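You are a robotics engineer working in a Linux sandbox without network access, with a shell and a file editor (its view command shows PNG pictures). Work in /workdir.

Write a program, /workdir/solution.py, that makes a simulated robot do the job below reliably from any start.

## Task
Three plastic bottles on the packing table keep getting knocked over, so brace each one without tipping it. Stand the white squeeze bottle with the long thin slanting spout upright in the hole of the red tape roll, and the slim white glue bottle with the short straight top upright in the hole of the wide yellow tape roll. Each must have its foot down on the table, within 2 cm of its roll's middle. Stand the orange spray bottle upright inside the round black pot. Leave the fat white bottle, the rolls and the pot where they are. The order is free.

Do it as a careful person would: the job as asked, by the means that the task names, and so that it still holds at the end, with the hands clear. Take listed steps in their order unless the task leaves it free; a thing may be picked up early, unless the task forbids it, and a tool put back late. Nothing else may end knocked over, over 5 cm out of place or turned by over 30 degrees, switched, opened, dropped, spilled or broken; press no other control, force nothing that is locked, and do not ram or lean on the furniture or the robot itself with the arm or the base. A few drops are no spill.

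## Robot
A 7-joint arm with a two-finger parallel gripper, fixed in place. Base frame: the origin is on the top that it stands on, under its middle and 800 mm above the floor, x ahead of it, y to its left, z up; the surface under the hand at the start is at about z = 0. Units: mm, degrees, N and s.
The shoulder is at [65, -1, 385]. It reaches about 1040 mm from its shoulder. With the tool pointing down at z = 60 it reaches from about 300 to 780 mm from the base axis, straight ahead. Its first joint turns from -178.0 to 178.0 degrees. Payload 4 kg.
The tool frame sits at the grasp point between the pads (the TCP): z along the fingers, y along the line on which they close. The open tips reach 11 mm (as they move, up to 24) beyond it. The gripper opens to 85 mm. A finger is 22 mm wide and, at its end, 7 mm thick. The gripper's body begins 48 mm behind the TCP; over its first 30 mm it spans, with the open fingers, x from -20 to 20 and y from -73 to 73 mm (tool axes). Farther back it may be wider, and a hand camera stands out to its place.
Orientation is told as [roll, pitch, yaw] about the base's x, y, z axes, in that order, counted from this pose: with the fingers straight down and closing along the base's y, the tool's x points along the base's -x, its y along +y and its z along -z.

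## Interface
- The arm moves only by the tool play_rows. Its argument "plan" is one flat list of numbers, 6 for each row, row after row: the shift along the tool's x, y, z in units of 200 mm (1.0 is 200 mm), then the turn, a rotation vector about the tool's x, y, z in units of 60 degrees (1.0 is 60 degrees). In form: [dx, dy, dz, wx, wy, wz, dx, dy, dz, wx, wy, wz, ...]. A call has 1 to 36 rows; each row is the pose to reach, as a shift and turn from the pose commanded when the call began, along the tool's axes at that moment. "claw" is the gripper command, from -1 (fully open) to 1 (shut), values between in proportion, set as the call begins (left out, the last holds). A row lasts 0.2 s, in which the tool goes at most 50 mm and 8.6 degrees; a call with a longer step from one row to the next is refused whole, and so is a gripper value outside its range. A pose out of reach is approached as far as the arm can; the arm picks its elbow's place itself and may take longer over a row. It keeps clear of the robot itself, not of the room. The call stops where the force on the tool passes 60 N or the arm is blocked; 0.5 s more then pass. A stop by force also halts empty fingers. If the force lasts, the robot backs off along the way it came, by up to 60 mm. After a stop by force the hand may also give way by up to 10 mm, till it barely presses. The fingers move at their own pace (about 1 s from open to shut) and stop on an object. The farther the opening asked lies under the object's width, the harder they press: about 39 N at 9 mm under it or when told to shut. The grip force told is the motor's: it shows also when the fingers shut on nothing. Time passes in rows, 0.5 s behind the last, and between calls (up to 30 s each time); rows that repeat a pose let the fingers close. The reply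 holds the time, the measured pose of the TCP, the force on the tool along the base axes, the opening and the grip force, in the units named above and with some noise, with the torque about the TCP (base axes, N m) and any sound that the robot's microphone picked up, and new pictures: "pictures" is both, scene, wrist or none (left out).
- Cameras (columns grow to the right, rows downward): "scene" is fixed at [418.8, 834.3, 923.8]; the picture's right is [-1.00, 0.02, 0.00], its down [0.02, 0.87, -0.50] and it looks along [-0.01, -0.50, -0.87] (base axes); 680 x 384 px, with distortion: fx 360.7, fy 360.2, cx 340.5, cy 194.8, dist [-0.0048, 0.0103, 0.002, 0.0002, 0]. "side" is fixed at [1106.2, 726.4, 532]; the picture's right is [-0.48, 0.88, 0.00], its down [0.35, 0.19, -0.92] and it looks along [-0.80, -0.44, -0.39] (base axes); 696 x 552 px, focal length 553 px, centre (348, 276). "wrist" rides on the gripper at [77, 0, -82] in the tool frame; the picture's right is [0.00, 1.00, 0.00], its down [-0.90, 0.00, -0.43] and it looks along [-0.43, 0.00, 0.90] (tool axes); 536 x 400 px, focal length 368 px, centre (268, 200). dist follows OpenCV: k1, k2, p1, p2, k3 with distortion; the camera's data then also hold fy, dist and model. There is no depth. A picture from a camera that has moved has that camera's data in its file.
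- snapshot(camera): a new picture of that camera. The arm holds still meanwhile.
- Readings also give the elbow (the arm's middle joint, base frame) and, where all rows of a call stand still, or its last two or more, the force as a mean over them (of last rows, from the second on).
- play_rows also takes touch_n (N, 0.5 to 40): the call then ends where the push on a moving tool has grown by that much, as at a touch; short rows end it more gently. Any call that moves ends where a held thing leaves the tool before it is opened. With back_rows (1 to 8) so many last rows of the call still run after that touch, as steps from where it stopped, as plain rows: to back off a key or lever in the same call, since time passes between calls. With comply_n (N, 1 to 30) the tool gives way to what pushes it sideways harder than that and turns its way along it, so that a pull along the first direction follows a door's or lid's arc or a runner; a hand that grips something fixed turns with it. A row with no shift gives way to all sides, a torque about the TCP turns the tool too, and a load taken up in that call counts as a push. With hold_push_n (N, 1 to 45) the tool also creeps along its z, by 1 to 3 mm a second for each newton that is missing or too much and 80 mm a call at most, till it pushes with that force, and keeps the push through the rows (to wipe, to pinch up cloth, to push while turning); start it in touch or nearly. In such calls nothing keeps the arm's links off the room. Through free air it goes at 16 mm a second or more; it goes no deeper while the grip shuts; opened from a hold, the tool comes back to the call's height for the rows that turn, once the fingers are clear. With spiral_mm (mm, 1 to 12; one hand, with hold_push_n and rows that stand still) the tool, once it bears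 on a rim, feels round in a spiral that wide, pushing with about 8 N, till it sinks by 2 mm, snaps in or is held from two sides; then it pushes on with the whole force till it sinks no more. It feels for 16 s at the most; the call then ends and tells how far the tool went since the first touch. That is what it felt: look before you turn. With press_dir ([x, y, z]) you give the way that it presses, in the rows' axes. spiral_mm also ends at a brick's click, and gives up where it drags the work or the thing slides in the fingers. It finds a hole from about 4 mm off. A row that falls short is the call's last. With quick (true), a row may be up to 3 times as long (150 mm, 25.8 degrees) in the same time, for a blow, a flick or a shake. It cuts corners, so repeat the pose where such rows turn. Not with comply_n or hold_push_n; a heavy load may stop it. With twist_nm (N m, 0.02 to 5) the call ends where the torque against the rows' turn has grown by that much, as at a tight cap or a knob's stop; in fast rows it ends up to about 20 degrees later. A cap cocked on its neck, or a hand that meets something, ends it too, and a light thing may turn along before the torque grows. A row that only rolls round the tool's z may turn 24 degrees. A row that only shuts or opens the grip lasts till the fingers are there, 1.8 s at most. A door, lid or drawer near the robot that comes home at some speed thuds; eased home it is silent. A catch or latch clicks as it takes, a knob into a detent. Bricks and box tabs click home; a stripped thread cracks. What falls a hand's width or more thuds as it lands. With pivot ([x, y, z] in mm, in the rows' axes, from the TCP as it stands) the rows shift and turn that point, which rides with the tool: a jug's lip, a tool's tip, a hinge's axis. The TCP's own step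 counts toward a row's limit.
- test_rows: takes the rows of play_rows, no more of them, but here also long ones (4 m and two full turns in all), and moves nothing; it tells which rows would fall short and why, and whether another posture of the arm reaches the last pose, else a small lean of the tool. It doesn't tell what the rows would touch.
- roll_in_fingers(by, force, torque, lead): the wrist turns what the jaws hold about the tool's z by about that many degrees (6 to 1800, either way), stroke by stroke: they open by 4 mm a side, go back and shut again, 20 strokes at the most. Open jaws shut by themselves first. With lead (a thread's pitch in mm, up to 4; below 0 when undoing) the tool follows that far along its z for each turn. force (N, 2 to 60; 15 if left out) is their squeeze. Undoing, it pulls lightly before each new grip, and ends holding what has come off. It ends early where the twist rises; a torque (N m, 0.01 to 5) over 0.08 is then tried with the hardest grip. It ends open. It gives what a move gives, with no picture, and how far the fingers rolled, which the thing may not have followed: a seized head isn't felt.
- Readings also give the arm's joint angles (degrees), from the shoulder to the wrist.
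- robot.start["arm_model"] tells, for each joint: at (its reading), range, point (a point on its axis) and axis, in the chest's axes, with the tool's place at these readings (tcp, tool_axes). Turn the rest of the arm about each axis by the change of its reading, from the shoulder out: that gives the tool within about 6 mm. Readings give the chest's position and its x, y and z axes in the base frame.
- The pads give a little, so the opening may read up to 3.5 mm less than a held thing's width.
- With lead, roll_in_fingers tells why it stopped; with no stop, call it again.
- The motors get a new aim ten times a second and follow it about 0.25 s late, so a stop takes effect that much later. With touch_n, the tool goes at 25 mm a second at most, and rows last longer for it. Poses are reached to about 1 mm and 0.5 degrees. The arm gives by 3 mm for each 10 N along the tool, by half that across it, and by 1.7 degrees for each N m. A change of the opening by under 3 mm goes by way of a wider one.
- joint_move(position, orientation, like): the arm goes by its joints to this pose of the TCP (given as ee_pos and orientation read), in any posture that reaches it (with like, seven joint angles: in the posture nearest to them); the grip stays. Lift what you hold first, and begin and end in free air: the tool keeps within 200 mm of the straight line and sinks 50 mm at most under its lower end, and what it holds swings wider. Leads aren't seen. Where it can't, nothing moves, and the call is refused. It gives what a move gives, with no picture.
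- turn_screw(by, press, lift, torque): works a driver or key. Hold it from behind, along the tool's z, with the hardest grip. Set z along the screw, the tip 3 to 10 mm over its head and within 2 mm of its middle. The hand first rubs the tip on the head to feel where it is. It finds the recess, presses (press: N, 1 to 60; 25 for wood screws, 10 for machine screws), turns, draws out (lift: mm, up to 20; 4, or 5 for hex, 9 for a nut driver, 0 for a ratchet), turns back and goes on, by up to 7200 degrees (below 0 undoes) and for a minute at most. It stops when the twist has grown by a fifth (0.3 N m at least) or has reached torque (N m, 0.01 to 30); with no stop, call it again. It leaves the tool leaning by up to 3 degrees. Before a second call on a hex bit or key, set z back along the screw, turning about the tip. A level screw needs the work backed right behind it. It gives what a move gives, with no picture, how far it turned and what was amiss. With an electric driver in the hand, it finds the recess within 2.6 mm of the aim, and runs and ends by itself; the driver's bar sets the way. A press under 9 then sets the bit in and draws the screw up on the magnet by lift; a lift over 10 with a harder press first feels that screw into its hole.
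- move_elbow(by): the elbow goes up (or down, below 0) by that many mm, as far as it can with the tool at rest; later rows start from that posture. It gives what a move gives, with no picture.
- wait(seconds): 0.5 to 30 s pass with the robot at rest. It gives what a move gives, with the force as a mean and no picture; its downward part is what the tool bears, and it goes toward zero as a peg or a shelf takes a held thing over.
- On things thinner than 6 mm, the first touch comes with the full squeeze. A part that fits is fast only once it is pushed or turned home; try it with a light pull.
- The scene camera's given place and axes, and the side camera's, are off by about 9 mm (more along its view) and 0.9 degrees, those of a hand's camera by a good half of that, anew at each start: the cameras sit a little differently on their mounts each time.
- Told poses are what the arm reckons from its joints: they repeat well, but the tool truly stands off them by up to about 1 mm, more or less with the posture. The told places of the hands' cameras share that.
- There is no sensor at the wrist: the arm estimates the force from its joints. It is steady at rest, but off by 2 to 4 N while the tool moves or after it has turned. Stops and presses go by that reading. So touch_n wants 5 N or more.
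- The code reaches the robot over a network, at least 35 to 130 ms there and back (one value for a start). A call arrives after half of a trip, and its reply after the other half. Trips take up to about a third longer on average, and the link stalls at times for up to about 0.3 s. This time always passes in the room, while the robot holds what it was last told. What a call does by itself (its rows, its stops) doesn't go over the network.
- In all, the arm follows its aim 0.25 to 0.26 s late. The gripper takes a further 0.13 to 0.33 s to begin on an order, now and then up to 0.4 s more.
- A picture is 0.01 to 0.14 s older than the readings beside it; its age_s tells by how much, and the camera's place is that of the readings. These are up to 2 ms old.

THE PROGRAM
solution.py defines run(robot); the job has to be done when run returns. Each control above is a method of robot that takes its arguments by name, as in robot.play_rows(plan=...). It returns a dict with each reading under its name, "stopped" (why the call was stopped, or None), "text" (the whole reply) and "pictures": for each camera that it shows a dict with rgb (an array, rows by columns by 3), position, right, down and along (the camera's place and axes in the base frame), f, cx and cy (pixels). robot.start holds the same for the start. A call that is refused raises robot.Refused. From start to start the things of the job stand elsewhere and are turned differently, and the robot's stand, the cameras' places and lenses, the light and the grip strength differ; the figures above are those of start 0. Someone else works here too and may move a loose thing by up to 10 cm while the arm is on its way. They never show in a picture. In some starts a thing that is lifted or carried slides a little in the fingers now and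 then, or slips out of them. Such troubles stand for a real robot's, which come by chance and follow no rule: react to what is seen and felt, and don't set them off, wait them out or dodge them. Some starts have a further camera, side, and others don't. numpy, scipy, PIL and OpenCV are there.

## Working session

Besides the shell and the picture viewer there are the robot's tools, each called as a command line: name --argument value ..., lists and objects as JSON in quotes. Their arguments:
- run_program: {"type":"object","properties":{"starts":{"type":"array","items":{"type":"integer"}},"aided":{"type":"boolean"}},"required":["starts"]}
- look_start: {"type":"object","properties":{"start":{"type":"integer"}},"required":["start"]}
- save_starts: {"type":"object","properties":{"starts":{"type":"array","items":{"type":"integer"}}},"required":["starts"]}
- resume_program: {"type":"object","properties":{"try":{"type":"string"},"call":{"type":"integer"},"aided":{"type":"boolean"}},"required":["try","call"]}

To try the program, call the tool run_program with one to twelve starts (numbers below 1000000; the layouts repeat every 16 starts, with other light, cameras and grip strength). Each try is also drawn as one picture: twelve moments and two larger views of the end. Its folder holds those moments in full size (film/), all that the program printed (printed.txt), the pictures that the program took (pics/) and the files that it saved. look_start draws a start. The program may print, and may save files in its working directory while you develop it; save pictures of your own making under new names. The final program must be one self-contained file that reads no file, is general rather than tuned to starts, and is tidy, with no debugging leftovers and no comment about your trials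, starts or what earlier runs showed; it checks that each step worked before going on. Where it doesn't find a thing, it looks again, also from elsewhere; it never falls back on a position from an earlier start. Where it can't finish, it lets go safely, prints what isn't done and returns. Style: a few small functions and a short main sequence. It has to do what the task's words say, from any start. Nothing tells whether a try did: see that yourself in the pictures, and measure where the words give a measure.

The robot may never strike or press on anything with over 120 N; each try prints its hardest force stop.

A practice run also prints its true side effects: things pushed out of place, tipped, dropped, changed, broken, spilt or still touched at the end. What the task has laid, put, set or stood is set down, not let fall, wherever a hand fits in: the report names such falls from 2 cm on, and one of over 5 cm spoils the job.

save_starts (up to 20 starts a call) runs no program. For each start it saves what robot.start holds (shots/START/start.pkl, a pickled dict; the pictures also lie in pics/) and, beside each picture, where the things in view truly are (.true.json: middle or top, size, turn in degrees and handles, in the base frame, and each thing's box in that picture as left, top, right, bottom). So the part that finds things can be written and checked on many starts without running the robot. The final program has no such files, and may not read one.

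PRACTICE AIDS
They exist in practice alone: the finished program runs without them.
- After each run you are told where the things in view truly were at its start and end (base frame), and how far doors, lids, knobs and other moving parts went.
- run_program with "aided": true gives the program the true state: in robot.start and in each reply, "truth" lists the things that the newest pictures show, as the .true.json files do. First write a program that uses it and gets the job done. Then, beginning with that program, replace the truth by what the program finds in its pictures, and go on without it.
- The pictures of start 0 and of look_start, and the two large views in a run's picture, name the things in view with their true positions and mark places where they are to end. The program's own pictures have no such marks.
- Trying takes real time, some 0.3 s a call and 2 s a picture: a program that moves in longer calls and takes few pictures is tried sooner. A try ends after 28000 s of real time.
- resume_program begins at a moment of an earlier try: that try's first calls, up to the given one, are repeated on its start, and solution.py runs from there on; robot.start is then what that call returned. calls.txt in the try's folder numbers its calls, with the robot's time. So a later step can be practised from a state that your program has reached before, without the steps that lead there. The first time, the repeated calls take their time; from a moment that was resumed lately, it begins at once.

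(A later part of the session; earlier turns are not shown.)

```bash
cd /workdir/dev; cat p3_plan.py p4_arm.py
```

```text
# ---------------------------------------------------------------- planning

SHOULDER = np.array([60.0, 0, 385])
UPPER_ARM, FOREARM, HAND = 420.8, 314.4, 309.5
BACK_OFF, TRAVEL_HEIGHT = 90, 370

# How the fingers hold a bottle: the height over its foot, how far beyond the TCP its axis
# lies, the opening on the way in and out, the width held, the tool's lean from the bottle's
# axis, the height to carry it at, and how far it may slide down and still be in the hand.
Hold = namedtuple("Hold", "height depth opening width tilt lift sag", defaults=(30, 18))
HOLDS = {
    "squeeze bottle": [Hold(125, 14, 48, 31, tilt, 95, 55) for tilt in (45, 55, 64, 67, 70)],
    "glue bottle": [Hold(76, 5, 85, 59, tilt, 85) for tilt in (45, 52, 59, 66, 73)],
    "spray bottle": [Hold(208, depth, 85, 23, tilt, 42) for tilt in (30, 42, 54, 66, 76) for depth in (6, 16)],
}
# Holds on a fallen bottle: the line that is gripped, the sides round it that the hand may come
# from, the greatest tilt at which the hold is firm enough to stand the bottle up, and then
# height along the line, depth, opening and width.
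AXIS, SPOUT = np.zeros(6), np.array([20.0, 0, 176, 0, 78, 0])
ROUND, ENDS, FACES = range(0, 360, 10), (0, 180), (80, 90, 100, 260, 270, 280)
FALLEN_TILTS = 15, 30, 45, 58, 66, 74, 82, 90, 105, 120, 135
FALLEN_HOLDS = {
    "squeeze bottle": [(AXIS, ROUND, 90, 123, 14, 48, 31), (AXIS, ROUND, 90, 123, 16, 40, 31),
                       (AXIS, ROUND, 90, 70, 8, 74, 55), (AXIS, ROUND, 90, 45, 8, 74, 55),
                       (AXIS, ROUND, 90, 146, 17, 22, 5),
                       (SPOUT, ROUND, 0, 14, 10, 24, 5), (SPOUT, ROUND, 0, 36, 10, 24, 5)],
    "glue bottle": [(AXIS, ROUND, 90, 127, 14, 44, 23), (AXIS, ROUND, 90, 127, 16, 34, 23),
                    (AXIS, ROUND, 90, 80, 8, 78, 59), (AXIS, ROUND, 90, 50, 8, 78, 59),
                    (AXIS, ROUND, 0, 25, 8, 78, 59)],
    "spray bottle": [(AXIS, ROUND, 82, 148, 16, 36, 27), (AXIS, ENDS, 82, 206, 6, 70, 23),
                     (AXIS, FACES, 0, 70, 0, 85, 81), (AXIS, FACES, 0, 30, 0, 85, 81)],
}


class Trouble(Exception):
    """A step did not work."""


class Impasse(Trouble):
    """A step will not work while things stand as they do."""


def azimuth(points):
    return np.degrees(np.arctan2(points[..., 1], points[..., 0] - SHOULDER[0]))


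def apart(a, b):
    return np.linalg.norm(a[..., :2] - b[..., :2], axis=-1)


def wrapped(angle, period=360):
    return (angle + period / 2) % period - period / 2


def tool_axes(heading, tilt, side=0):
    """The tool leans from straight down toward `heading`, with the camera on top."""
    angles = np.stack(np.broadcast_arrays(heading, side, -tilt), -1)
    return Rotation.from_euler("ZXY", angles, degrees=True).as_matrix() * (1, -1, -1)


def tool_angles(axes):
    heading, side, back = Rotation.from_matrix(axes * (1, -1, -1)).as_euler("ZXY", degrees=True)
    return heading, -back, side


def holding(foot, heading, hold):
    """The tool's pose when it holds a bottle whose foot is there."""
    axes = tool_axes(heading, hold.tilt)
    return foot[..., :3] + hold.height * UP - hold.depth * axes[..., 2], axes


def backed(pose, distance=BACK_OFF):
    return pose[0] - distance * pose[1][:, 2], pose[1]


def lifted(pose, rise):
    return pose[0] + rise * UP, pose[1]


def raised(pose):
    return lifted(pose, max(0, TRAVEL_HEIGHT - pose[0][2]))


def stacked(poses):
    return map(np.array, zip(*poses))


def posture(position, axes):
    """Joint angles with the elbow up, and whether they are comfortably within range."""
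    wrist = position - HAND * axes[..., 2]
    out, up = apart(wrist, SHOULDER), wrist[..., 2] - SHOULDER[2]
    span = np.hypot(out, up).clip(200, 730)
    elbow = np.degrees(np.arccos((span ** 2 - UPPER_ARM ** 2 - FOREARM ** 2) / (2 * UPPER_ARM * FOREARM)))
    lean = np.degrees(np.arctan2(out, up) - np.arcsin(FOREARM * np.sin(np.radians(elbow)) / span))
    forearm = Rotation.from_euler("yz", np.stack([lean + elbow, azimuth(wrist)], -1), degrees=True)
    roll, bend, spin = (forearm.inv() * Rotation.from_matrix(axes * (-1, -1, 1))).as_euler("ZYZ", degrees=True).T
    joints = np.stack([azimuth(wrist), lean, 0 * lean, elbow, -roll, bend, -spin], -1)
    forearm_clear = (wrist[..., 2] > 230) | (lean + elbow > 147)
    return joints, (out > 275) & (span < 722) & (abs(azimuth(wrist)) < 103) & (bend < 110) & forearm_clear


def clearance(points, pose, opening):
    """The least distance from the hand to the points, up to 30 mm."""
    local = (points - pose[0]) @ pose[1]
    local[:, 1] = abs(local[:, 1])
    local = local[(local[:, 0] > -90) & (local[:, 1] < 105) & (local[:, 2] < 55)]
    links = hand_links(opening)[:, None]
    offset, bar = local[:, 1:] - links[..., :2], links[..., 2:4] - links[..., :2]
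    share = ((offset * bar).sum(-1) / (bar * bar).sum(-1)).clip(0, 1)
    beside = np.linalg.norm(offset - share[..., None] * bar, axis=-1) - links[..., 4]
    over = np.maximum(links[..., 5] - local[:, 0], local[:, 0] - links[..., 6])
    return np.hypot(beside.clip(0), over.clip(0)).min(initial=30)


def lowest(pose, hold):
    """The height of the hand's lowest point while it opens and closes."""
    return pose[0][2] + min((hand_cloud(width) @ pose[1][2]).min() for width in (hold.opening, hold.width))


def way_in(pose):
    return [raised(backed(pose)), backed(pose), pose]


def room(points, pose, hold, rises=(35, 70)):
    """The open hand's clearance from the points on its way to the pose, and above that way."""
    way = [backed(pose, distance) for distance in (0, 20, 50, BACK_OFF)]
    above = [lifted(step, rise) for step in way[::3] for rise in rises]
    return min(clearance(points, step, hold.opening) for step in way + above)


def cramped(gap):
    return 60 / gap if gap > 2 else np.inf


def cheapest(plans):
    cost, *plan = min(plans + [(np.inf,)], key=first)
    if cost == np.inf:
        raise Impasse("the hand has no room")
    return plan


def best_heading(obstacles, name, place, hold, swung=None):
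    """(cost, heading) of the hand's best way to a bottle at this place.

    A swing is a heading counted from the azimuth. With `swung`, the hand already holds
    the bottle at that swing and is to leave it there.
    """
    picking = swung is None
    obstacles = obstacles[(obstacles[:, 2] > hold.height - 60) & (apart(obstacles, place) < 500)]
    options = [(np.inf, 0)]
    for swing in range(-135, 136, 3 if picking else 9):
        heading = azimuth(place) + swing
        pose = holding(place, heading, hold)
        askew = abs(wrapped(heading - place[3], 180)) if picking and name == "spray bottle" else 0
        if askew <= 55 and posture(*stacked(way_in(pose)))[1].all():
            own = room(placed(CLOUDS[name], place), pose, hold, ()) if picking else 30
            awkward = abs(swing - (swung or 0) / 2) / 60 + (askew / 15) ** 2
            options.append((cramped(room(obstacles, pose, hold)) + cramped(2.4 * own) + awkward, heading))
    return min(options)


def plan_grasp(things, name, goal):
    """The hold and the two headings that leave the hand most room."""
    obstacles, plans = cloud(things, [name]), []
    for hold in HOLDS[name]:
        pick_cost, pick = best_heading(obstacles, name, things[name], hold)
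        put_cost, put = best_heading(obstacles, name, goal, hold, pick - azimuth(things[name]))
        plans.append((pick_cost + put_cost + hold.tilt / 30 + hold.depth / 8, hold, pick, put))
    return cheapest(plans)


def in_tool(name, place, pose):
    """Points of a bottle in the axes of the tool that grips it."""
    return (placed(CLOUDS[name][::5], place) - pose[0]) @ pose[1]


def plan_parking(obstacles, bare, bottle, hold, start):
    """(cost, poses) that take a bottle, held at `start`, over all things and stand it on a bare spot."""
    heights = ndimage.maximum_filter(relief(obstacles), 5)
    load = np.vstack([bottle, hand_cloud(hold.width)[::9]])
    reach = apart(TABLE, SHOULDER)
    spots = TABLE[::5, ::5][((bare > 50) & (reach > 330) & (reach < 720))[::5, ::5]]
    best = np.inf, None
    for spot, swing in product(spots[apart(spots, start[0]).argsort()[:24]], range(-120, 121, 30)):
        end = holding(spot, azimuth(spot) + swing, hold)
        positions, axes = stacked([start, *arc(start, end)])
        points = positions[:, None] + load @ axes.transpose(0, 2, 1)
        below = heights[cell(positions[:, None] + ring(0, 30))].max(1)
        if_dangling = (below + hold.height - positions[:, 2]) * (below > 0)
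        lift = np.maximum((heights[cell(points)] - points[..., 2]).max(1), if_dangling)
        lift = ndimage.maximum_filter(lift.clip(0), 5) + 25
        way = [start, *zip(positions + np.outer(lift, UP), axes), end]
        joints, reachable = posture(*stacked(way + way_in(end)))
        length = np.linalg.norm(np.diff(positions, axis=0), axis=1).sum()
        cost = length / 150 + lift.max() / 80 + np.ptp(joints[:, 6]) / 120 + 50 / joints[:, 5].min()
        if cost < best[0] and reachable[2:].all() and wrist_for(way_in(start) + way)[1]:
            best = min(best, (cost + cramped(room(obstacles, end, hold)), way), key=first)
    return best


def plan_tug(obstacles, bare, bottle, hold, start, yaw):
    """(cost, poses) that draw a bottle, lying toward `yaw`, along the ground to where it is easier to grip.

    That is in the open, well within reach and across the arm. The spout serves only to pull ahead.
    """
    nearest, best = KDTree(obstacles), (np.inf, None)
    veers, turns = (range(-36, 37, 12), [0]) if hold.width < 12 else (YAWS[::2], (0, -30, 30, -60, 60))
    for veer, length, turn in product(veers, (40, 65, 95, 140, 190), turns):
        shift = length * tool_axes(yaw + veer, 90)[:, 2]
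        way = [(start[0] + part * shift, turned(part * turn * UP) @ start[1]) for part in np.linspace(0, 1, 7)]
        points = np.array([position + bottle[::5] @ axes.T for position, axes in way])
        gaps, end = nearest.query(points, distance_upper_bound=90)[0].min(1).clip(0, 90), way[-1][0]
        cost = (abs(apart(end, SHOULDER) - 540) / 15 + abs(abs(wrapped(yaw + turn - azimuth(end))) - 70) / 10
                - gaps[-1] / 5 + 15 * (bare[cell(points[-1])] == 0).mean())
        if cost < best[0] and gaps.min() > min(gaps[0], 15) - 3 and posture(*stacked(way + way_in(way[-1])))[1].all():
            gap = min(room(obstacles, way[-1], hold), *(clearance(obstacles, pose, hold.width) for pose in way))
            best = min(best, (cost + cramped(gap), way), key=first)
    return best


def fallen_grasps(obstacles, name, place, floor):
    """(cost, hold, pose, whether it can stand the bottle up) of the ways to grip a fallen bottle."""
    obstacles = obstacles[apart(obstacles, place) < 500]
    for (line, sides, firm, *size), tilt, side in product(FALLEN_HOLDS[name], FALLEN_TILTS, ROUND):
        hold = Hold(*size, tilt)
        upright = holding(np.zeros(3), side, hold)
        pose = posed(posed(upright, line), place)
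        if side not in sides or pose[1][2, 2] > -0.3:
            continue
        under = lowest(pose, hold) - floor
        if under > 3 and posture(*stacked(way_in(pose)))[1].all():
            own = room(placed(CLOUDS[name], place), pose, hold, ())
            awkward = 15 / under + 30 / hold.width + tilt / 15 + 8 * abs(pose[1][2, 1])
            cost = cramped(room(obstacles, pose, hold)) + cramped(4 * own) + awkward
            if cost < np.inf:
                yield cost, hold, pose, tilt <= firm and lowest(upright, hold) > 8


def plan_righting(things, bare, name, floor):
    """The hold and the poses that stand a fallen bottle up, or else draw it to where that is easier."""
    obstacles, place, plans = cloud(things, [name]), things[name], []
    grasps = sorted(fallen_grasps(obstacles, name, place, floor), key=first)
    for cost, hold, pose, _ in [grasp for grasp in grasps if grasp[3]][:8]:
        more, way = plan_parking(obstacles, bare, in_tool(name, place, pose), hold, pose)
        plans.append((cost + more, hold, way))
    for cost, hold, pose, _ in grasps[:8]:
        more, way = plan_tug(obstacles, bare, in_tool(name, place, pose), hold, pose, place[3])
        plans.append((cost + more + 100, hold, way))
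    return cheapest(plans)


def underside(name, hold):
    """The lowest points of hand and bottle together, from the bottle's foot at heading 0."""
    position, axes = holding(np.zeros(3), 0, hold)
    hand = position + hand_cloud(hold.width) @ axes.T
    points = np.vstack([hand] + [placed(CLOUDS[name], standing(-hold.sag * UP, yaw)) for yaw in (0, 180)])
    points = points[points[:, 2].argsort()]
    return points[np.unique((points[:, :2] / 20).round(), axis=0, return_index=True)[1]]


def cheapest_path(costs, start, end):
    """Indices of the cheapest way through a three-dimensional array of costs."""
    steps = grid(*[(-1, 0, 1)] * 3).astype(int)
    lengths = np.linalg.norm(steps, axis=-1)
    costs = np.pad(costs, 1, constant_values=1e9)
    total, before = np.full(costs.shape, 1e9), None
    total[tuple(end + 1)] = 0
    while not np.array_equal(total, before):
        total, before = np.minimum(total, ndimage.grey_erosion(total, structure=-lengths) + costs), total
    path = [start + 1]
    while total[tuple(path[-1])] > 0:
        options = path[-1] + steps.reshape(-1, 3)
        path.append(options[(total[tuple(options.T)] + lengths.ravel()).argmin()])
    return np.array(path) - 1


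def plan_route(heights, bare, name, hold, start, end):
    """Poses that carry a bottle from start to end, both [x, y, z, heading] of the foot.

    The way stays low and over bare table where it can, and rises over the rest.
    """
    ends = np.array([[*p[:2], wrapped(p[3] - azimuth(p))] for p in (start, end)])
    pitch = np.array([20, 20, 12])
    low, high = np.r_[ends[:, :2].min(0) - 200, -156], np.r_[ends[:, :2].max(0) + 200, 168]
    low += (ends[0] - low) % pitch
    states = grid(*map(np.arange, low, high, pitch))
    feet, swings = states.reshape(-1, 3) * (1, 1, 0), states[..., 2].ravel()
    headings = azimuth(feet) + swings
    turns = Rotation.from_rotvec(np.outer(headings, UP), degrees=True).as_matrix()
    heights = ndimage.maximum_filter(heights, 5)
    lift = np.full(len(feet), hold.lift)
    for point in underside(name, hold):
        lift = np.maximum(lift, heights[cell(feet + turns @ point)] - point[2] + 15)
    joints, reachable = posture(*holding(feet + np.outer(lift, UP), headings, hold))
    costs = 4 * ~bare[cell(feet)] + lift / 100 + (joints[:, 5] < 20) + 500 * (~reachable | (lift > 290))
    path = cheapest_path(costs.reshape(states.shape[:3]), *np.round((ends - low) / pitch).astype(int))
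    lift = lift.reshape(states.shape[:3])[tuple(np.pad(path, ((1, 1), (0, 0)), "edge").T)]
    way = np.vstack([ends[0], ndimage.gaussian_filter1d(low + path * pitch, 0.8, axis=0), ends[1]])
    feet = np.c_[way[:, :2], ndimage.grey_dilation(lift, structure=[-60, -30, 0, 0, 0, -30, -60])]
    return list(zip(*holding(feet, azimuth(feet) + way[:, 2], hold)))


def paces(name, hold, way):
    """Row lengths along a way: brisk over rims, slow where the flat bottle goes broadside."""
    positions, axes = stacked(way)
    steps = np.diff(positions, axis=0)
    broadside = abs((steps * axes[1:, :, 1]).sum(1)) / (np.linalg.norm(steps, axis=1) + 0.1)
    low = positions[:-1, 2] < holding(hold.lift * UP, 0, hold)[0][2] + 15
    return np.where(low, 1 / np.hypot(1 / 28, broadside / 14 * (name == "spray bottle")), 40)


def wrist_for(poses):
    """Joint angles for the first pose, and whether they leave the wrist travel for the others."""
    joints = posture(*stacked(poses))[0]
    rolls = np.unwrap(joints[:, [4, 6]], period=180, axis=0) - joints[0, [4, 6]]
    options = joints[0], wrapped(joints[0] * (1, 1, 1, 1, 1, -1, 1) + (0, 0, 0, 0, 180, 0, 180))
    travel = [max(abs(option[[4, 6]] + rolls).max(), 150) for option in options]
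    return options[np.argmin(travel)], min(travel) < 168


def arc(start, end):
    """Poses from start to end that take the wrist round the first joint."""
    ends = []
    for position, axes in (start, end):
        wrist, (heading, *leans) = position - HAND * axes[:, 2], tool_angles(axes)
        ends.append([azimuth(wrist), apart(wrist, SHOULDER), position[2], wrapped(heading - azimuth(wrist)), *leans])
    bearing, out, height, swing, *leans = np.linspace(*ends, 20)[1:].T
    axes = tool_axes(bearing + swing, *leans)
    positions = SHOULDER + out[:, None] * tool_axes(bearing, 0)[..., 0] + HAND * axes[..., 2]
    return list(zip(np.c_[positions[:, :2], height], axes))


def swung_in(pose):
    """The pose turned about the first joint until the arm is well clear of the robot's post."""
    turn = turned((0, 0, min(0, 70.0 - posture(*pose)[0][0])))
    return SHOULDER + turn @ (pose[0] - SHOULDER), turn @ pose[1]


def lookout(bearing, swing=0, tilt=45):
    """A high pose that overlooks the table toward this azimuth."""
    axes = tool_axes(bearing + swing, tilt)
    return placed(np.array([360, 0, 385]), standing(SHOULDER, bearing)) + HAND * axes[:, 2], axes


def viewpoints(point, bias):
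    """Two poses above all things that look at the point, from either side of the swing `bias`."""
    swings, tilts = grid(np.arange(-130, 131, 10), np.arange(10, 71, 5)).reshape(-1, 2).T
    axes = tool_axes(azimuth(point) + swings, tilts)
    camera, sight = axes @ (77, 0, -82), axes @ (-0.36, 0, 0.93)
    positions = point - camera + sight * (TRAVEL_HEIGHT + camera[:, 2:] - point[2]) / sight[:, 2:]
    joints, reachable = posture(positions, axes)
    costs = 2 * abs(tilts - 45) + (swings - bias) ** 2 / 300 + 1000 * (~reachable | (abs(joints).max(1) > 150))
    pairs = costs[:, None] + costs + 2 * abs(swings[:, None] - swings - 80)
    return [(positions[k], axes[k]) for k in np.unravel_index(pairs.argmin(), pairs.shape) if reachable[k]]


# ---------------------------------------------------------------- the arm

def claw_for(opening):
    return 1 - 2 * opening / 85


class Arm:
    def __init__(self, robot):
        self.robot, self.reading, self.mount = robot, robot.start, np.zeros(6)

    @property
    def pose(self):
        turn = Rotation.from_euler("xyz", self.reading["orientation"], degrees=True)
        return np.array(self.reading["ee_pos"]), turn.as_matrix() * (-1, 1, -1)

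    @property
    def opening(self):
        return self.reading["gripper_width"]

    @property
    def is_holding(self):
        return self.opening > 2 and self.reading["finger_force"] > 10

    def is_at(self, pose):
        return np.linalg.norm(self.pose[0] - pose[0]) < 8 and np.linalg.norm(self.pose[1] - pose[1]) < 0.07

    def call(self, control, **arguments):
        """Use one of the robot's controls; tell whether the call was accepted."""
        try:
            self.reading = control(**arguments)
        except self.robot.Refused:
            return False
        return True

    def play(self, poses, step, **options):
        """Go through the poses at `step` mm a row, till the end or a stop."""
        positions, axes = stacked([self.pose, *poses])
        turns = Rotation.from_matrix(axes)
        spans = np.maximum(np.linalg.norm(np.diff(positions, axis=0), axis=1) / step,
                           np.degrees((turns[:-1].inv() * turns[1:]).magnitude()) / 7)
        clock = np.r_[0, np.cumsum(spans + 0.01)]
        ticks = np.linspace(0, clock[-1], int(clock[-1]) + 2)[1:]
        for batch in np.array_split(ticks, len(ticks) // 36 + 1):
            here, facing = self.pose
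            shifts = (np.column_stack([np.interp(batch, clock, axis) for axis in positions.T]) - here) @ facing
            twists = (Rotation.from_matrix(facing.T) * Slerp(clock, turns)(batch)).as_rotvec(degrees=True)
            plan = np.c_[shifts / 200, twists / 60].ravel().tolist()
            if not self.call(self.robot.play_rows, plan=plan, **options) or self.reading["stopped"]:
                break

    def move(self, poses, step=35, **options):
        self.play(poses, step, **options)
        if not self.is_at(poses[-1]):
            raise Trouble((self.reading["stopped"] or "the hand did not arrive").split(";")[0])

    def carry(self, poses):
        """Go gently through poses that turn the hand far, keeping the elbow high."""
        for index in range(0, len(poses), 6):
            self.move(poses[index:index + 6], 20)
            if abs(self.reading["joint angles"][2]) > 15:
                self.call(self.robot.move_elbow, by=200)

    def rise(self):
        if not self.is_at(raised(self.pose)):
            self.play([raised(self.pose)], 45)

    def swing_to(self, pose):
        if not self.is_at(pose):
            self.play(arc(self.pose, pose), 45)

    def jump(self, pose, joints):
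        position, axes = swung_in(pose)
        angles = Rotation.from_matrix(axes * (-1, 1, -1)).as_euler("xyz", degrees=True)
        return self.call(self.robot.joint_move, position=position.tolist(), orientation=angles.tolist(),
                         like=np.r_[min(joints[0], 70), joints[1:]].tolist())

    def travel(self, pose, *onward):
        """Take the empty hand over all things to a high pose, ready for the poses `onward`."""
        self.rise()
        self.swing_to(swung_in(self.pose))
        joints = wrist_for([pose, *onward])[0]
        if not self.jump(pose, joints):
            between = lookout(azimuth((self.pose[0] + pose[0]) / 2))
            self.jump(between, posture(*between)[0])
            self.jump(pose, joints)
        self.swing_to(pose)
        if not self.is_at(pose):
            raise Trouble("the hand did not arrive")

    def grip(self, opening):
        self.call(self.robot.play_rows, plan=[0] * 6, claw=claw_for(opening))

    def look(self):
        picture = self.robot.snapshot(camera="wrist")["pictures"]["wrist"]
        return View(picture, self.pose, self.opening, self.mount)

    def look_from(self, poses):
        """Views from those of the poses that the arm gets to."""
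        views = []
        for pose in poses:
            with suppress(Trouble):
                self.travel(pose)
                if self.opening < 83:
                    self.grip(85)
                views.append(self.look())
        return views
```

```bash
cd /workdir/dev; cat p5_table.py p6_job.py; cat spy.py
```

```text
# ---------------------------------------------------------------- the things on the table

# The things in the order in which they are sought, each with the least likeness that counts.
LEAST = {"red roll": 0.15, "yellow roll": 0.15, "pot": 0.25, "spray bottle": 0.23, "glue bottle": 0.33,
         "fat bottle": 0.36, "tray": 0.2, "squeeze bottle": 0.26, "coder": 0.2}
# A bottle whose upright likeness is below this may have fallen.
UPRIGHT = {"squeeze bottle": 0.36, "spray bottle": 0.3, "glue bottle": 0.52}
# How a bottle may land, as height, leans and doubt: flat, propped on something, or on top of a roll.
LANDINGS = [(0, [90], 0.1), (0, [15, 30, 45, 60, 75, 105, 120], 0.12), (49, [1], 0.1)]
HOLDERS = {"squeeze bottle": "red roll", "spray bottle": "pot", "glue bottle": "yellow roll"}
SPOTS = np.array([spot for spot in TABLE[::10, ::10].reshape(-1, 3)
                  if 200 < apart(spot, SHOULDER) < 1020 and abs(azimuth(spot)) < 120])


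class Table:
    """Where the things are, as far as the pictures tell."""

    def __init__(self, arm):
        self.arm, self.things = arm, {"stand": np.zeros(6)}
        self.overview, self.close_ups, self.handled = [], {}, set()
        self.variation = cycle((0, 30, -20, 20, -30))

    def heights(self, without):
        return relief(cloud(self.things, [without]))

    def ground(self, place):
        """The spot under the place that would bear a bottle: in the tray, in the pot or on the table."""
        tray, pot = (self.things.get(name, standing(np.full(3, 1e4))) for name in ("tray", "pot"))
        in_tray = (abs((place[:3] - tray[:3]) @ rotation(tray))[:2] < (125, 190)).all()
        return np.r_[place[:2], 8 * in_tray + 4 * (apart(place, pot) < 40)]

    def bare(self, without):
        """For each cell, how far the white table top is free all round it."""
        free = seen_as(self.overview, TABLE, WHITE) & (self.heights(without) == 0)
        return CELL * ndimage.distance_transform_edt(free)

    def sweep(self):
        """Look over the whole table, near and far."""
        shift = next(self.variation)
        bearings = np.linspace(76, -42, 5) + shift / 3
        self.overview = self.arm.look_from([lookout(bearing, 60 + shift, 22) for bearing in bearings[:4]]
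                                           + [lookout(bearing, shift) for bearing in bearings[::-1]])

    def weighed(self, name, found):
        """The (likeness, place) pairs, best first. A white bottle is doubted inside another thing,
        and by the green coils, whose many edges fit any outline a little."""
        others = cloud(self.things, [name])
        by_green = CELL * ndimage.distance_transform_edt(~seen_as(self.overview, TABLE, GREEN)) < 60

        def doubt(point):
            return 0.15 * by_green[cell(point)] + 0.25 * (np.linalg.norm(others - point, axis=1).min() < 17)
        return best_first((value - (name not in COLOURS) * doubt(placed(85 * UP, place)), place)
                          for value, place in found)

    def candidates(self, name, seek=search):
        """The three places where the overview best shows the thing."""
        probes = SPOTS[:, None] + square(48, 12) + 45 * UP
        spots = SPOTS[seen_as(self.overview, probes, COLOURS.get(name, WHITE)).any(1)]
        if name == "tray" and "fat bottle" in self.things:
            spots = spots[apart(spots, self.things["fat bottle"]) < 190]
        return [place for _, place in self.weighed(name, seek(self.overview, name, spots, self.heights(name)))[:3]]

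    def guesses(self, name):
        """Places worth a close look: where the thing was, then what new sweeps suggest."""
        yield from [self.things.pop(name)] if name in self.things else self.candidates(name)
        for _ in range(2):
            self.sweep()
            yield from self.candidates(name)
            if name in self.handled:
                yield from self.candidates(name, search_fallen)

    def recognise(self, views, name, guess, fallen=False):
        """The (likeness, place) pairs that close views allow near a guess, best first."""
        heights, spots = self.heights(name), guess[:3] + square(100, 100)
        if "bottle" in name:
            guess, spots = standing(self.ground(guess), guess[3]), np.array([self.ground(spot) for spot in spots])
        found = search(views, name, spots, heights) + [settle(views, name, guess, heights)]
        if fallen:
            found += [(value - doubt, place) for lift, leans, doubt in LANDINGS
                      for value, place in search_fallen(views, name, spots + lift * UP, heights, leans)]
        return self.weighed(name, found)

    def look_at(self, place):
        return self.arm.look_from(viewpoints(middle(place), next(self.variation)))

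    def inspect(self, name, guess, follow=True):
        """Look closely at a place, and note where the thing is if it is near."""
        views = self.look_at(guess)
        found = self.recognise(views, name, guess)
        if all(value < UPRIGHT.get(name, LEAST[name]) for value, _ in found):
            views += self.look_at(guess)
            found = self.recognise(views, name, guess, fallen=name in self.handled)
        if all(value < LEAST[name] for value, _ in found):
            return False
        place = found[0][1]
        if follow and apart(middle(place), middle(guess)) > 100:
            return self.inspect(name, place, follow=False)
        if "bottle" in name and abs(place[4]) < 10 and place[2] < 25:
            place = standing(self.ground(middle(place)), place[3] + place[5])
        self.things[name], self.close_ups[name] = place, views
        refine(views, self.things, [name])
        if place[4]:
            place[2] += max(0, self.ground(place)[2] - placed(CLOUDS[ROUGH.get(name, name)], place)[:, 2].min())
        return True

    def find(self, name):
        if not any(self.inspect(name, guess) for guess in self.guesses(name)):
            raise Impasse(f"the {name} is nowhere to be seen")
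        return self.things[name]

    def find_neighbours(self, name):
        """Look again at the things round a bottle, which its fall may have shifted."""
        for other in self.close_ups.keys() & self.things.keys() - {name, HOLDERS[name]}:
            if apart(placed(CLOUDS[other], self.things[other]), self.things[name]).min() < 150:
                self.inspect(other, self.things[other])

    def survey(self):
        """Find all things, and with their help how the camera sits on the hand."""
        self.sweep()
        locate_camera(self.overview)
        holders = {name: place for name in HOLDERS.values() for place in self.candidates(name)[:1]}
        self.things.update(holders)
        refine(self.overview, self.things, holders, calibrate=True)
        for name in LEAST:
            with suppress(Trouble):
                self.find(name)
        exact = [name for name in self.close_ups if name not in ("tray", "coder")]
        for name in exact:
            self.things[name][2] = self.ground(self.things[name])[2] * (name != "pot")
        for _ in range(2):
            refine(sum(self.close_ups.values(), self.overview), self.things, exact, calibrate=True)

    def is_braced(self, name):
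        holder, bottle = self.find(HOLDERS[name]), self.find(name)
        return not bottle[4] and apart(bottle, holder) < (30 if HOLDERS[name] == "pot" else 20)


# ---------------------------------------------------------------- the job

def check_hold(arm, hold):
    if abs(arm.opening - hold.width) > 7:
        raise Trouble("the fingers do not hold the bottle as they should")


def reach_for(arm, table, name, hold, way):
    """Bring the open hand up to the bottle, and make sure that it is still there."""
    arm.travel(*way_in(way[0]), *way)
    arm.move([backed(way[0])], claw=claw_for(hold.opening))
    if not still_there(arm.look(), name, table.things[name], table.heights(name)):
        raise Trouble("the bottle is not where it was")


def lower(arm, hold, end, rim=7):
    """Lower the bottle past the rim until it bears; a second push rules out a false touch."""
    arm.move([lifted(end, rim + 18)], 25)
    for _ in range(2):
        check_hold(arm, hold)
        arm.play([lifted(end, -15)], 10, touch_n=7)
    if arm.pose[0][2] > end[0][2] + 30:
        raise Trouble("the bottle does not go down")


def park(arm, table, name, hold, bottle):
    """Put the bottle that is in the hand on a bare spot nearby, or failing that, straight down."""
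    by_spout = arm.opening < 12 < hold.width
    hold = hold._replace(width=arm.opening)
    if by_spout:
        hold, bottle = hold._replace(height=165, depth=5, tilt=hold.tilt + 20), bottle - hold.sag * arm.pose[1][2]
    way = plan_parking(cloud(table.things, [name]), table.bare(name), bottle, hold, arm.pose)[1]
    try:
        if way is None:
            raise Trouble("there is no bare spot")
        arm.carry(way[1:-1])
        lower(arm, hold, way[-1])
    except Trouble:
        arm.play([lifted(arm.pose, (30 - arm.pose[0][2]) * arm.is_holding)], 10, touch_n=7)
    if by_spout:
        arm.grip(hold.opening)
        arm.play([lifted(arm.pose, -35)], 10, touch_n=7)


@contextmanager
def gripping(arm, table, name, hold, way):
    """Grip the bottle at the first pose of the way; afterwards let go and back off."""
    reach_for(arm, table, name, hold, way)
    bottle = in_tool(name, table.things[name], way[0])
    table.handled.add(name)
    try:
        arm.move(way[:1], 15)
        arm.grip(hold.width - 14 if hold.width > 40 else 0)
        check_hold(arm, hold)
        yield
    except Trouble:
        if arm.is_holding and not arm.is_at(way[0]):
            park(arm, table, name, hold, bottle)
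        raise
    finally:
        table.things[name] = standing(table.ground(arm.pose[0]))
        arm.grip(hold.opening)
        arm.play([backed(arm.pose)], 15)


def stand_up(arm, table, name):
    floor = table.ground(middle(table.things[name]))[2]
    hold, way = plan_righting(table.things, table.bare(name), name, floor)
    with gripping(arm, table, name, hold, way):
        arm.carry(way[1:-1])
        lower(arm, hold, way[-1])


def transfer(arm, table, name):
    place, goal = table.things[name], table.ground(table.things[HOLDERS[name]])
    hold, pick, put = plan_grasp(table.things, name, goal)
    route = plan_route(table.heights(name), table.bare(name) > 50, name, hold, np.r_[place[:3], pick], np.r_[goal, put])
    way = [holding(place, pick, hold), *route]
    with gripping(arm, table, name, hold, way):
        arm.move(route, paces(name, hold, way))
        lower(arm, hold, holding(goal, put, hold), CLOUDS[HOLDERS[name]][:, 2].max())


def brace(arm, table, name):
    """Work until the bottle is seen upright in its holder; tell whether it is."""
    for _ in range(6):
        try:
            if table.is_braced(name):
                return True
            if name in table.handled:
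                table.find_neighbours(name)
            step = stand_up if table.things[name][4] else transfer
            step(arm, table, name)
        except Trouble as trouble:
            print(f"{name}: {trouble}")
            if isinstance(trouble, Impasse):
                break
    return False


def run(robot):
    arm = Arm(robot)
    table = Table(arm)
    table.survey()
    for check in range(3):
        undone = [name for name in HOLDERS if not brace(arm, table, name)]
        if check and not undone:
            break
    arm.rise()
    for name in undone:
        print(f"Not done: the {name} does not stand in the {HOLDERS[name]}.")


# ---- practice logging only (not part of the final program)
import pickle, time, traceback
LOG=[]; F=open('full.txt','w')
def note(*a): _print(*a,file=F,flush=True)
def truth(r):
    t=r.get('truth') or []; t=t.get('things',[]) if isinstance(t,dict) else t
    return [(x['name'][:4],x['centre'],x['yaw'],x['tilt']) for x in t if 'centre' in x and x['name']=={'sq':'wash bottle','gl':'glue bottle','sp':'small spray bottle'}.get((TAG[-1]+'  ').split(' ')[1][:2])]
class Spy:
    def __init__(s,r): s.r=r; s.start=r.start; s.Refused=r.Refused; s.now=r.start; s.n=0
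    def __getattr__(s,n):
        def f(**k):
            s.n+=1
            if s.now['time_s']>CAP: raise TimeoutError('CAP')
            try: r=getattr(s.r,n)(**k)
            except s.Refused as e: note(s.n,'REFUSED',n,np.round(k.get('like',0)),s.now['joint angles'],str(e)[:200]); raise
            if n=='snapshot': LOG.append(dict(pic=r['pictures']['wrist'],now=s.now,tag=TAG[-1],n=s.n)); note(s.n,'snap',len(LOG)-1,truth(r))
            else: s.now=r; note(s.n,n[:4],*[r[k] for k in('time_s','ee_pos','joint angles','ft_force','gripper_width','finger_force')],(r['stopped'] or '')[:70])
            return r
        return f
TAG=['']; CAP=1700
_print=print
def print(*a): _print(*a); note('# PRINT',*a)
def traced(owner,n,show):
    g=getattr(owner,n) if owner else globals()[n]
    def f(*a,**k):
        TAG.append(n+' '+' '.join(x for x in a if isinstance(x,str))); t=time.process_time()
        try: r=g(*a,**k)
        finally: tag=TAG.pop()
        note('#',tag,show(a,r),'%.1fs'%(time.process_time()-t)); return r
    setattr(owner,n,f) if owner else globals().__setitem__(n,f)
np.set_printoptions(suppress=True,precision=1,linewidth=250)
traced(Table,'weighed',lambda a,r:[(round(100*v),p.round().astype(int).tolist()) for v,p in r[:3]])
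traced(Table,'inspect',lambda a,r:(r,[a[0].things.get(k) for k in a[0].things if a[1] in k]))
traced(Table,'sweep',lambda a,r:len(a[0].overview))
traced(Table,'survey',lambda a,r:({k:v.round(1).tolist() for k,v in a[0].things.items()},a[0].arm.mount.round(2).tolist()))
for n in('still_there','plan_grasp','park','reach_for'): traced(None,n,lambda a,r:r)
traced(None,'plan_righting',lambda a,r:(tuple(r[0][:5]),*[np.r_[p[0],tool_angles(p[1])].round().astype(int).tolist() for p in(r[1][0],r[1][-1])]))
job=run
def run(robot):
    try: job(Spy(robot))
    except TimeoutError: print('CAP')
    except Exception: print(traceback.format_exc()[-600:])
    pickle.dump(LOG,open('log.pkl','wb'))
```

```bash
cd /workdir/dev; export OMP_NUM_THREADS=1 OPENBLAS_NUM_THREADS=1; cat p[1-9]_*.py spy.py > ../solution.py; cat drop3.py; cat mock.py | head -80; (timeout 500 python mock.py 5 slip 2>&1 | tail -15)
```

```text
# ---- practice only: tip a bottle over, to test the recovery
import os
START=int(os.getcwd().split('start')[-1]) if 'start' in os.getcwd() else 5
def job(robot):
    arm=Arm(robot); table=Table(arm); table.survey(); n='squeeze bottle' if START in(48,50,60) else 'spray bottle'
    h=int(robot.start['pictures']['wrist']['rgb'].astype(int).sum())
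    place=table.things[n]; goal=table.ground(table.things[HOLDERS[n]]); hold,pick,put=plan_grasp(table.things,n,goal); p=holding(place,pick,hold)
    if n[:2]=='sq':
        reach_for(arm,table,n,hold,[p]); arm.grip(16); p=backed(p,28); arm.move([p],15); d=turned((pick-30+h%25)*UP)[:,0]
        arm.play([(p[0]+40*d+8*UP,p[1]),(p[0]+95*d,p[1])],15); arm.play([lifted(arm.pose,40)],15); arm.play([backed(arm.pose)],15)
    else:
        route=plan_route(table.heights(n),table.bare(n)>50,n,hold,np.r_[place[:3],pick],np.r_[goal,put])
        low=[i for i,q in enumerate(route) if q[0][2]<route[0][0][2]+10]; k=low[len(low)*(START%4+1)//5]
        with suppress(Trouble),gripping(arm,table,n,hold,[p,*route]):
            arm.move(route[:k+1],25); q=arm.pose; ax=np.cross(q[1][:,1],UP)
            arm.play([(q[0]-25*UP,turned(ax*(27 if START%2 else -27))@q[1])],20)
    note('# DROP'); table.handled.add(n); print('braced',brace(arm,table,n))
CAP=1200
# offline smoke test: python mock.py LAYOUT [event]  (runs ../solution.py on a crude kinematic fake)
from lib import *
import runpy,os
W=layout(int(sys.argv[1])); EV=sys.argv[2:]; 
COL={'red roll':(200,40,40),'yellow roll':(200,190,90),'pot':(40,40,40),'spray bottle':(230,120,30),'coder':(60,60,60),'tray':(20,110,210)}
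class Fake:
    class Refused(Exception): pass
    def __init__(s): s.p=np.array([80.,452,308]); s.R=np.diag([-1.,1,-1]); s.w=85; s.t=0; s.held=None; s.start=s.read()
    def read(s,stopped=None):
        s.t+=3
        return {'time_s':s.t,'ee_pos':s.p.round(1).tolist(),'orientation':Rotation.from_matrix(s.R*(-1,1,-1)).as_euler('xyz',degrees=True),'gripper_width':s.w,'finger_force':30*(s.w<2 or bool(s.held)),'stopped':stopped,'ft_force':[0,0,0],'joint angles':(posture(s.p,s.R)[0]+[0,0,20,0,0,0,0]).round().tolist(),'pictures':{'wrist':{'rgb':np.zeros((2,2,3))}}}
    def move_elbow(s,by): return s.read()
    def joint_move(s,position,orientation,like): s.p,s.R=tpose({'ee_pos':position,'orientation':orientation}); return s.read()
    def drop(s):
        n=s.held[0]; p=W[n]; s.held=None; g=np.r_[p[:2],4*(apart(p,W['pot'])<30)]
        W[n]=standing(g,p[3]+p[5]) if p[4]<15 and p[2]<20 else leaning(ROUGH.get(n,n),np.array([680,30,0]),170 if p[2]<60 else 20,90)
    def play_rows(s,plan,claw=None,touch_n=None):
        if claw is not None:
            w=(1-claw)*42.5
            if s.held and w>s.w: s.drop()
            if not s.held:
                for n in HOLDERS:
                    l=(s.p-W[n][:3])@rotation(W[n]); c=CLOUDS[n]; c=c[abs(c[:,2]-l[2])<8]
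                    if np.hypot(*l[:2])<20 and len(c):
                        d=np.ptp(c@rotation(W[n]).T@s.R[:,1]) if n[:2]!='sp' else 25
                        if w<d<s.w: s.held=[n,(W[n][:3]-s.p)@s.R,s.R.T@rotation(W[n]),0]; w=d
                s.w=w
        p0,R0=s.p,s.R; rows=np.reshape(plan,(-1,6)); d=np.diff(np.vstack([np.zeros(6),rows]),axis=0)
        assert len(rows)<=36 and np.linalg.norm(d[:,:3],axis=1).max()<=.25
        for r in rows:
            s.p,s.R=p0+R0@r[:3]*200,R0@turned(r[3:]*60)
            if s.held:
                n,o,R,_=s.held; s.held[3]+=1; W[n]=np.r_[s.p+s.R@o,Rotation.from_matrix(s.R@R).as_euler('ZYZ',degrees=True)]
                if touch_n and placed(CLOUDS[ROUGH.get(n,n)],W[n])[:,2].min()<4: return s.read('touch')
                if s.held[3]==12 and EV:
                    e=EV.pop(0)
                    if e=='slip': s.drop(); s.w=0; return s.read('the held thing left')
                    if e=='sag': s.w=5; s.held[1]=o-40*s.R[2]
        return s.read()
    def snapshot(s,camera):
        ax=s.R@np.array([[0,1,0],[-.903,0,-.43],[-.43,0,.903]]).T; im=np.full((400,536,3),185,np.uint8)
        pic=dict(rgb=im,position=s.p+s.R@[77,0,-82],right=ax[:,0],down=ax[:,1],along=ax[:,2],f=368,cx=268,cy=200)
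        v=View(pic,(s.p,s.R),s.w,np.zeros(6))
        P=[(placed(q,p),COL.get(n,(235,235,235))) for n,p in W.items() if n!='stand' for q in SHAPES[n]]+[(q,(70,70,70)) for q in v.on_tool(PADS) if s.w>80]
        for q,c in sorted(P,key=lambda a:-np.linalg.norm(a[0].mean(0)-pic['position'])): im[v.silhouette([q])[0]>0]=c
        return {'pictures':{'wrist':pic}}
import warnings; warnings.simplefilter('ignore')
d='/tmp/mock'+sys.argv[1]; os.makedirs(d,exist_ok=True); os.chdir(d); r=Fake()
runpy.run_path('/workdir/solution.py')['run'](r)
print('mock end',r.t,[(round(apart(W[n],W[h])),round(W[n][4])) for n,h in HOLDERS.items()])
squeeze bottle: the held thing left
mock end 624 [(0, 0), (0, 0), (0, 0)]
```

```bash
cd /workdir/dev; cat p[1-9]_*.py spy.py drop3.py > ../solution.py
```

```text
(no output)
```

run_program --starts '[48,50,60,64,67,74]' --aided true

```text
start 48: the program ran to its end; ended at 977 s after 238 calls; force stops 0; side effects: none; picture: runs/020_start48/film.png
truly, at the start (base frame, mm): wash bottle middle [454.0, 670.0, 102.0], turned 5.0 degrees; packing table middle [1053.0, 545.0, -400.0], turned -135.0 degrees; glue bottle middle [767.0, 197.0, 68.0], turned 61.0 degrees; small spray bottle middle [612.0, 169.0, 112.0], turned 133.0 degrees; slop pot top [198.0, 247.0, 4.0], turned -120.0 degrees; tape roll middle [231.0, 405.0, 24.0], turned -135.0 degrees; slop pot middle [198.0, 247.0, 50.0], turned -120.0 degrees
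truly, at the end (base frame, mm): wash bottle middle [215.0, 392.0, 94.0], turned 43.0 degrees; packing table middle [1053.0, 545.0, -400.0], turned -135.0 degrees; glue bottle middle [767.0, 197.0, 68.0], turned 61.0 degrees; small spray bottle middle [612.0, 169.0, 112.0], turned 133.0 degrees; slop pot top [198.0, 247.0, 4.0], turned -120.0 degrees; slop pot middle [198.0, 247.0, 50.0], turned -120.0 degrees; tape roll middle [231.0, 405.0, 24.0], turned -135.0 degrees; hand coder middle [404.0, 148.0, 103.0], turned -135.0 degrees
truly, parts that move: small spray bottle trigger turns from 0 (shut) to 20 (open) degrees: -0 at the start, -0 to -0 on the way, -0 at the end
braced True

start 50: the program ran to its end; ended at 934 s after 230 calls; force stops 0; side effects: none; picture: runs/020_start50/film.png
truly, at the start (base frame, mm): wash bottle middle [524.0, 670.0, 102.0], turned 5.0 degrees; packing table middle [1124.0, 544.0, -400.0], turned -135.0 degrees; glue bottle middle [630.0, 54.0, 68.0], turned 156.0 degrees; small spray bottle middle [920.0, 243.0, 112.0], turned 101.0 degrees; hand coder middle [474.0, 148.0, 103.0], turned -135.0 degrees; tape roll middle [556.0, 254.0, 24.0], turned -135.0 degrees; slop pot middle [252.0, 444.0, 50.0], turned -79.0 degrees; alcohol bottle middle [580.0, 580.0, 103.0], turned -135.0 degrees; roll of packing tape middle [750.0, 264.0, 25.0], turned -135.0 degrees
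truly, at the end (base frame, mm): wash bottle middle [569.0, 271.0, 94.0], turned -133.0 degrees; packing table middle [1124.0, 544.0, -400.0], turned -135.0 degrees; glue bottle middle [630.0, 54.0, 68.0], turned 156.0 degrees; small spray bottle middle [920.0, 243.0, 112.0], turned 101.0 degrees; hand coder middle [474.0, 148.0, 103.0], turned -135.0 degrees; slop pot middle [252.0, 444.0, 50.0], turned -79.0 degrees; tape roll middle [556.0, 254.0, 24.0], turned -135.0 degrees
truly, parts that move: small spray bottle trigger turns from 0 (shut) to 20 (open) degrees: -0 at the start, -0 to -0 on the way, -0 at the end
braced True

start 60: the program ran to its end; ended at 908 s after 219 calls; force stops 0; side effects: none; picture: runs/020_start60/film.png
truly, at the start (base frame, mm): wash bottle middle [489.0, 635.0, 102.0], turned 5.0 degrees; packing table middle [1089.0, 509.0, -400.0], turned -135.0 degrees; glue bottle middle [752.0, 157.0, 68.0], turned 166.0 degrees; small spray bottle middle [857.0, 348.0, 112.0], turned 62.0 degrees; slop pot top [385.0, 405.0, 4.0], turned -113.0 degrees; slop pot middle [385.0, 405.0, 50.0], turned -113.0 degrees; tape roll middle [267.0, 200.0, 24.0], turned -135.0 degrees; hand coder middle [439.0, 113.0, 103.0], turned -135.0 degrees; alcohol bottle middle [544.0, 545.0, 103.0], turned -135.0 degrees; roll of packing tape middle [545.0, 199.0, 25.0], turned -135.0 degrees; sorting tray middle [619.0, 541.0, 58.0], turned -135.0 degrees
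truly, at the end (base frame, mm): wash bottle middle [247.0, 197.0, 94.0], turned 9.0 degrees; packing table middle [1089.0, 509.0, -400.0], turned -135.0 degrees; glue bottle middle [752.0, 157.0, 68.0], turned 166.0 degrees; small spray bottle middle [857.0, 348.0, 112.0], turned 62.0 degrees; slop pot top [385.0, 405.0, 4.0], turned -113.0 degrees; tape roll middle [267.0, 200.0, 24.0], turned -135.0 degrees; hand coder middle [439.0, 113.0, 103.0], turned -135.0 degrees; slop pot middle [385.0, 405.0, 50.0], turned -113.0 degrees
truly, parts that move: small spray bottle trigger turns from 0 (shut) to 20 (open) degrees: -0 at the start, -0 to -0 on the way, -0 at the end
braced True

start 64: the program ran to its end; ended at 719 s after 176 calls; force stops 0; side effects: hand coder was pushed out of place; picture: runs/020_start64/film.png
truly, at the start (base frame, mm): wash bottle middle [454.0, 670.0, 102.0], turned 5.0 degrees; packing table middle [1054.0, 544.0, -400.0], turned -135.0 degrees; glue bottle middle [767.0, 197.0, 68.0], turned 61.0 degrees; small spray bottle middle [612.0, 169.0, 112.0], turned 132.0 degrees; small spray bottle trigger middle [633.0, 146.0, 180.0], turned to -0.0 degrees (shut 0.0, open 20.0); hand coder middle [404.0, 148.0, 103.0], turned -135.0 degrees; coiled green belt middle [594.0, -269.0, 10.0], turned -135.0 degrees
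truly, at the end (base frame, mm): wash bottle middle [454.0, 670.0, 102.0], turned 5.0 degrees; packing table middle [1054.0, 544.0, -400.0], turned -135.0 degrees; glue bottle middle [767.0, 197.0, 68.0], turned 61.0 degrees; small spray bottle middle [190.0, 253.0, 116.0], turned -47.0 degrees; small spray bottle trigger middle [169.0, 275.0, 184.0], turned to -0.0 degrees (shut 0.0, open 20.0); hand coder middle [383.0, 135.0, 103.0], turned -173.0 degrees; slop pot middle [198.0, 247.0, 50.0], turned -120.0 degrees
truly, parts that move: small spray bottle trigger turns from 0 (shut) to 20 (open) degrees: -0 at the start, -0 to -0 on the way, -0 at the end
braced True

start 67: the program ran to its end; ended at 690 s after 173 calls; force stops 0; side effects: none; picture: runs/020_start67/film.png
truly, at the start (base frame, mm): wash bottle middle [489.0, 705.0, 102.0], turned 5.0 degrees; packing table middle [1089.0, 580.0, -400.0], turned -135.0 degrees; glue bottle middle [958.0, 80.0, 68.0], turned -149.0 degrees; small spray bottle middle [891.0, 454.0, 112.0], turned 143.0 degrees; slop pot top [242.0, 211.0, 4.0], turned -116.0 degrees; coiled green belt middle [629.0, -233.0, 10.0], turned -135.0 degrees; hand coder middle [439.0, 183.0, 103.0], turned -135.0 degrees
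truly, at the end (base frame, mm): wash bottle middle [489.0, 705.0, 102.0], turned 5.0 degrees; packing table middle [1089.0, 580.0, -400.0], turned -135.0 degrees; glue bottle middle [958.0, 80.0, 68.0], turned -149.0 degrees; small spray bottle middle [250.0, 206.0, 116.0], turned 148.0 degrees; small spray bottle trigger middle [276.0, 190.0, 184.0], turned to -0.0 degrees (shut 0.0, open 20.0); hand coder middle [439.0, 183.0, 103.0], turned -135.0 degrees; slop pot middle [243.0, 211.0, 50.0], turned -116.0 degrees
truly, parts that move: small spray bottle trigger turns from 0 (shut) to 20 (open) degrees: -0 at the start, -0 to -0 on the way, -0 at the end
braced True

start 74: the program ran to its end; ended at 489 s after 121 calls; force stops 0; side effects: none; picture: runs/020_start74/film.png
truly, at the start (base frame, mm): wash bottle middle [454.0, 670.0, 102.0], turned 5.0 degrees; packing table middle [1054.0, 544.0, -400.0], turned -135.0 degrees; glue bottle middle [945.0, 17.0, 68.0], turned -57.0 degrees; small spray bottle middle [743.0, 349.0, 112.0], turned -67.0 degrees; hand coder middle [404.0, 148.0, 103.0], turned -135.0 degrees; small spray bottle trigger middle [731.0, 378.0, 180.0], turned to -0.0 degrees (shut 0.0, open 20.0); alcohol bottle middle [509.0, 580.0, 103.0], turned -135.0 degrees; roll of packing tape middle [538.0, 210.0, 25.0], turned -135.0 degrees; tape roll middle [313.0, 503.0, 24.0], turned -135.0 degrees; slop pot middle [184.0, 410.0, 50.0], turned -140.0 degrees; sorting tray middle [583.0, 576.0, 58.0], turned -135.0 degrees
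truly, at the end (base frame, mm): wash bottle middle [454.0, 670.0, 102.0], turned 5.0 degrees; packing table middle [1054.0, 544.0, -400.0], turned -135.0 degrees; glue bottle middle [945.0, 17.0, 68.0], turned -57.0 degrees; small spray bottle middle [182.0, 420.0, 116.0], turned -71.0 degrees; small spray bottle trigger middle [172.0, 449.0, 184.0], turned to -0.0 degrees (shut 0.0, open 20.0); slop pot middle [184.0, 410.0, 50.0], turned -140.0 degrees; hand coder middle [404.0, 148.0, 103.0], turned -135.0 degrees; tape roll middle [313.0, 503.0, 24.0], turned -135.0 degrees
truly, parts that move: small spray bottle trigger turns from 0 (shut) to 20 (open) degrees: -0 at the start, -0 to -0 on the way, -0 at the end
braced True
```

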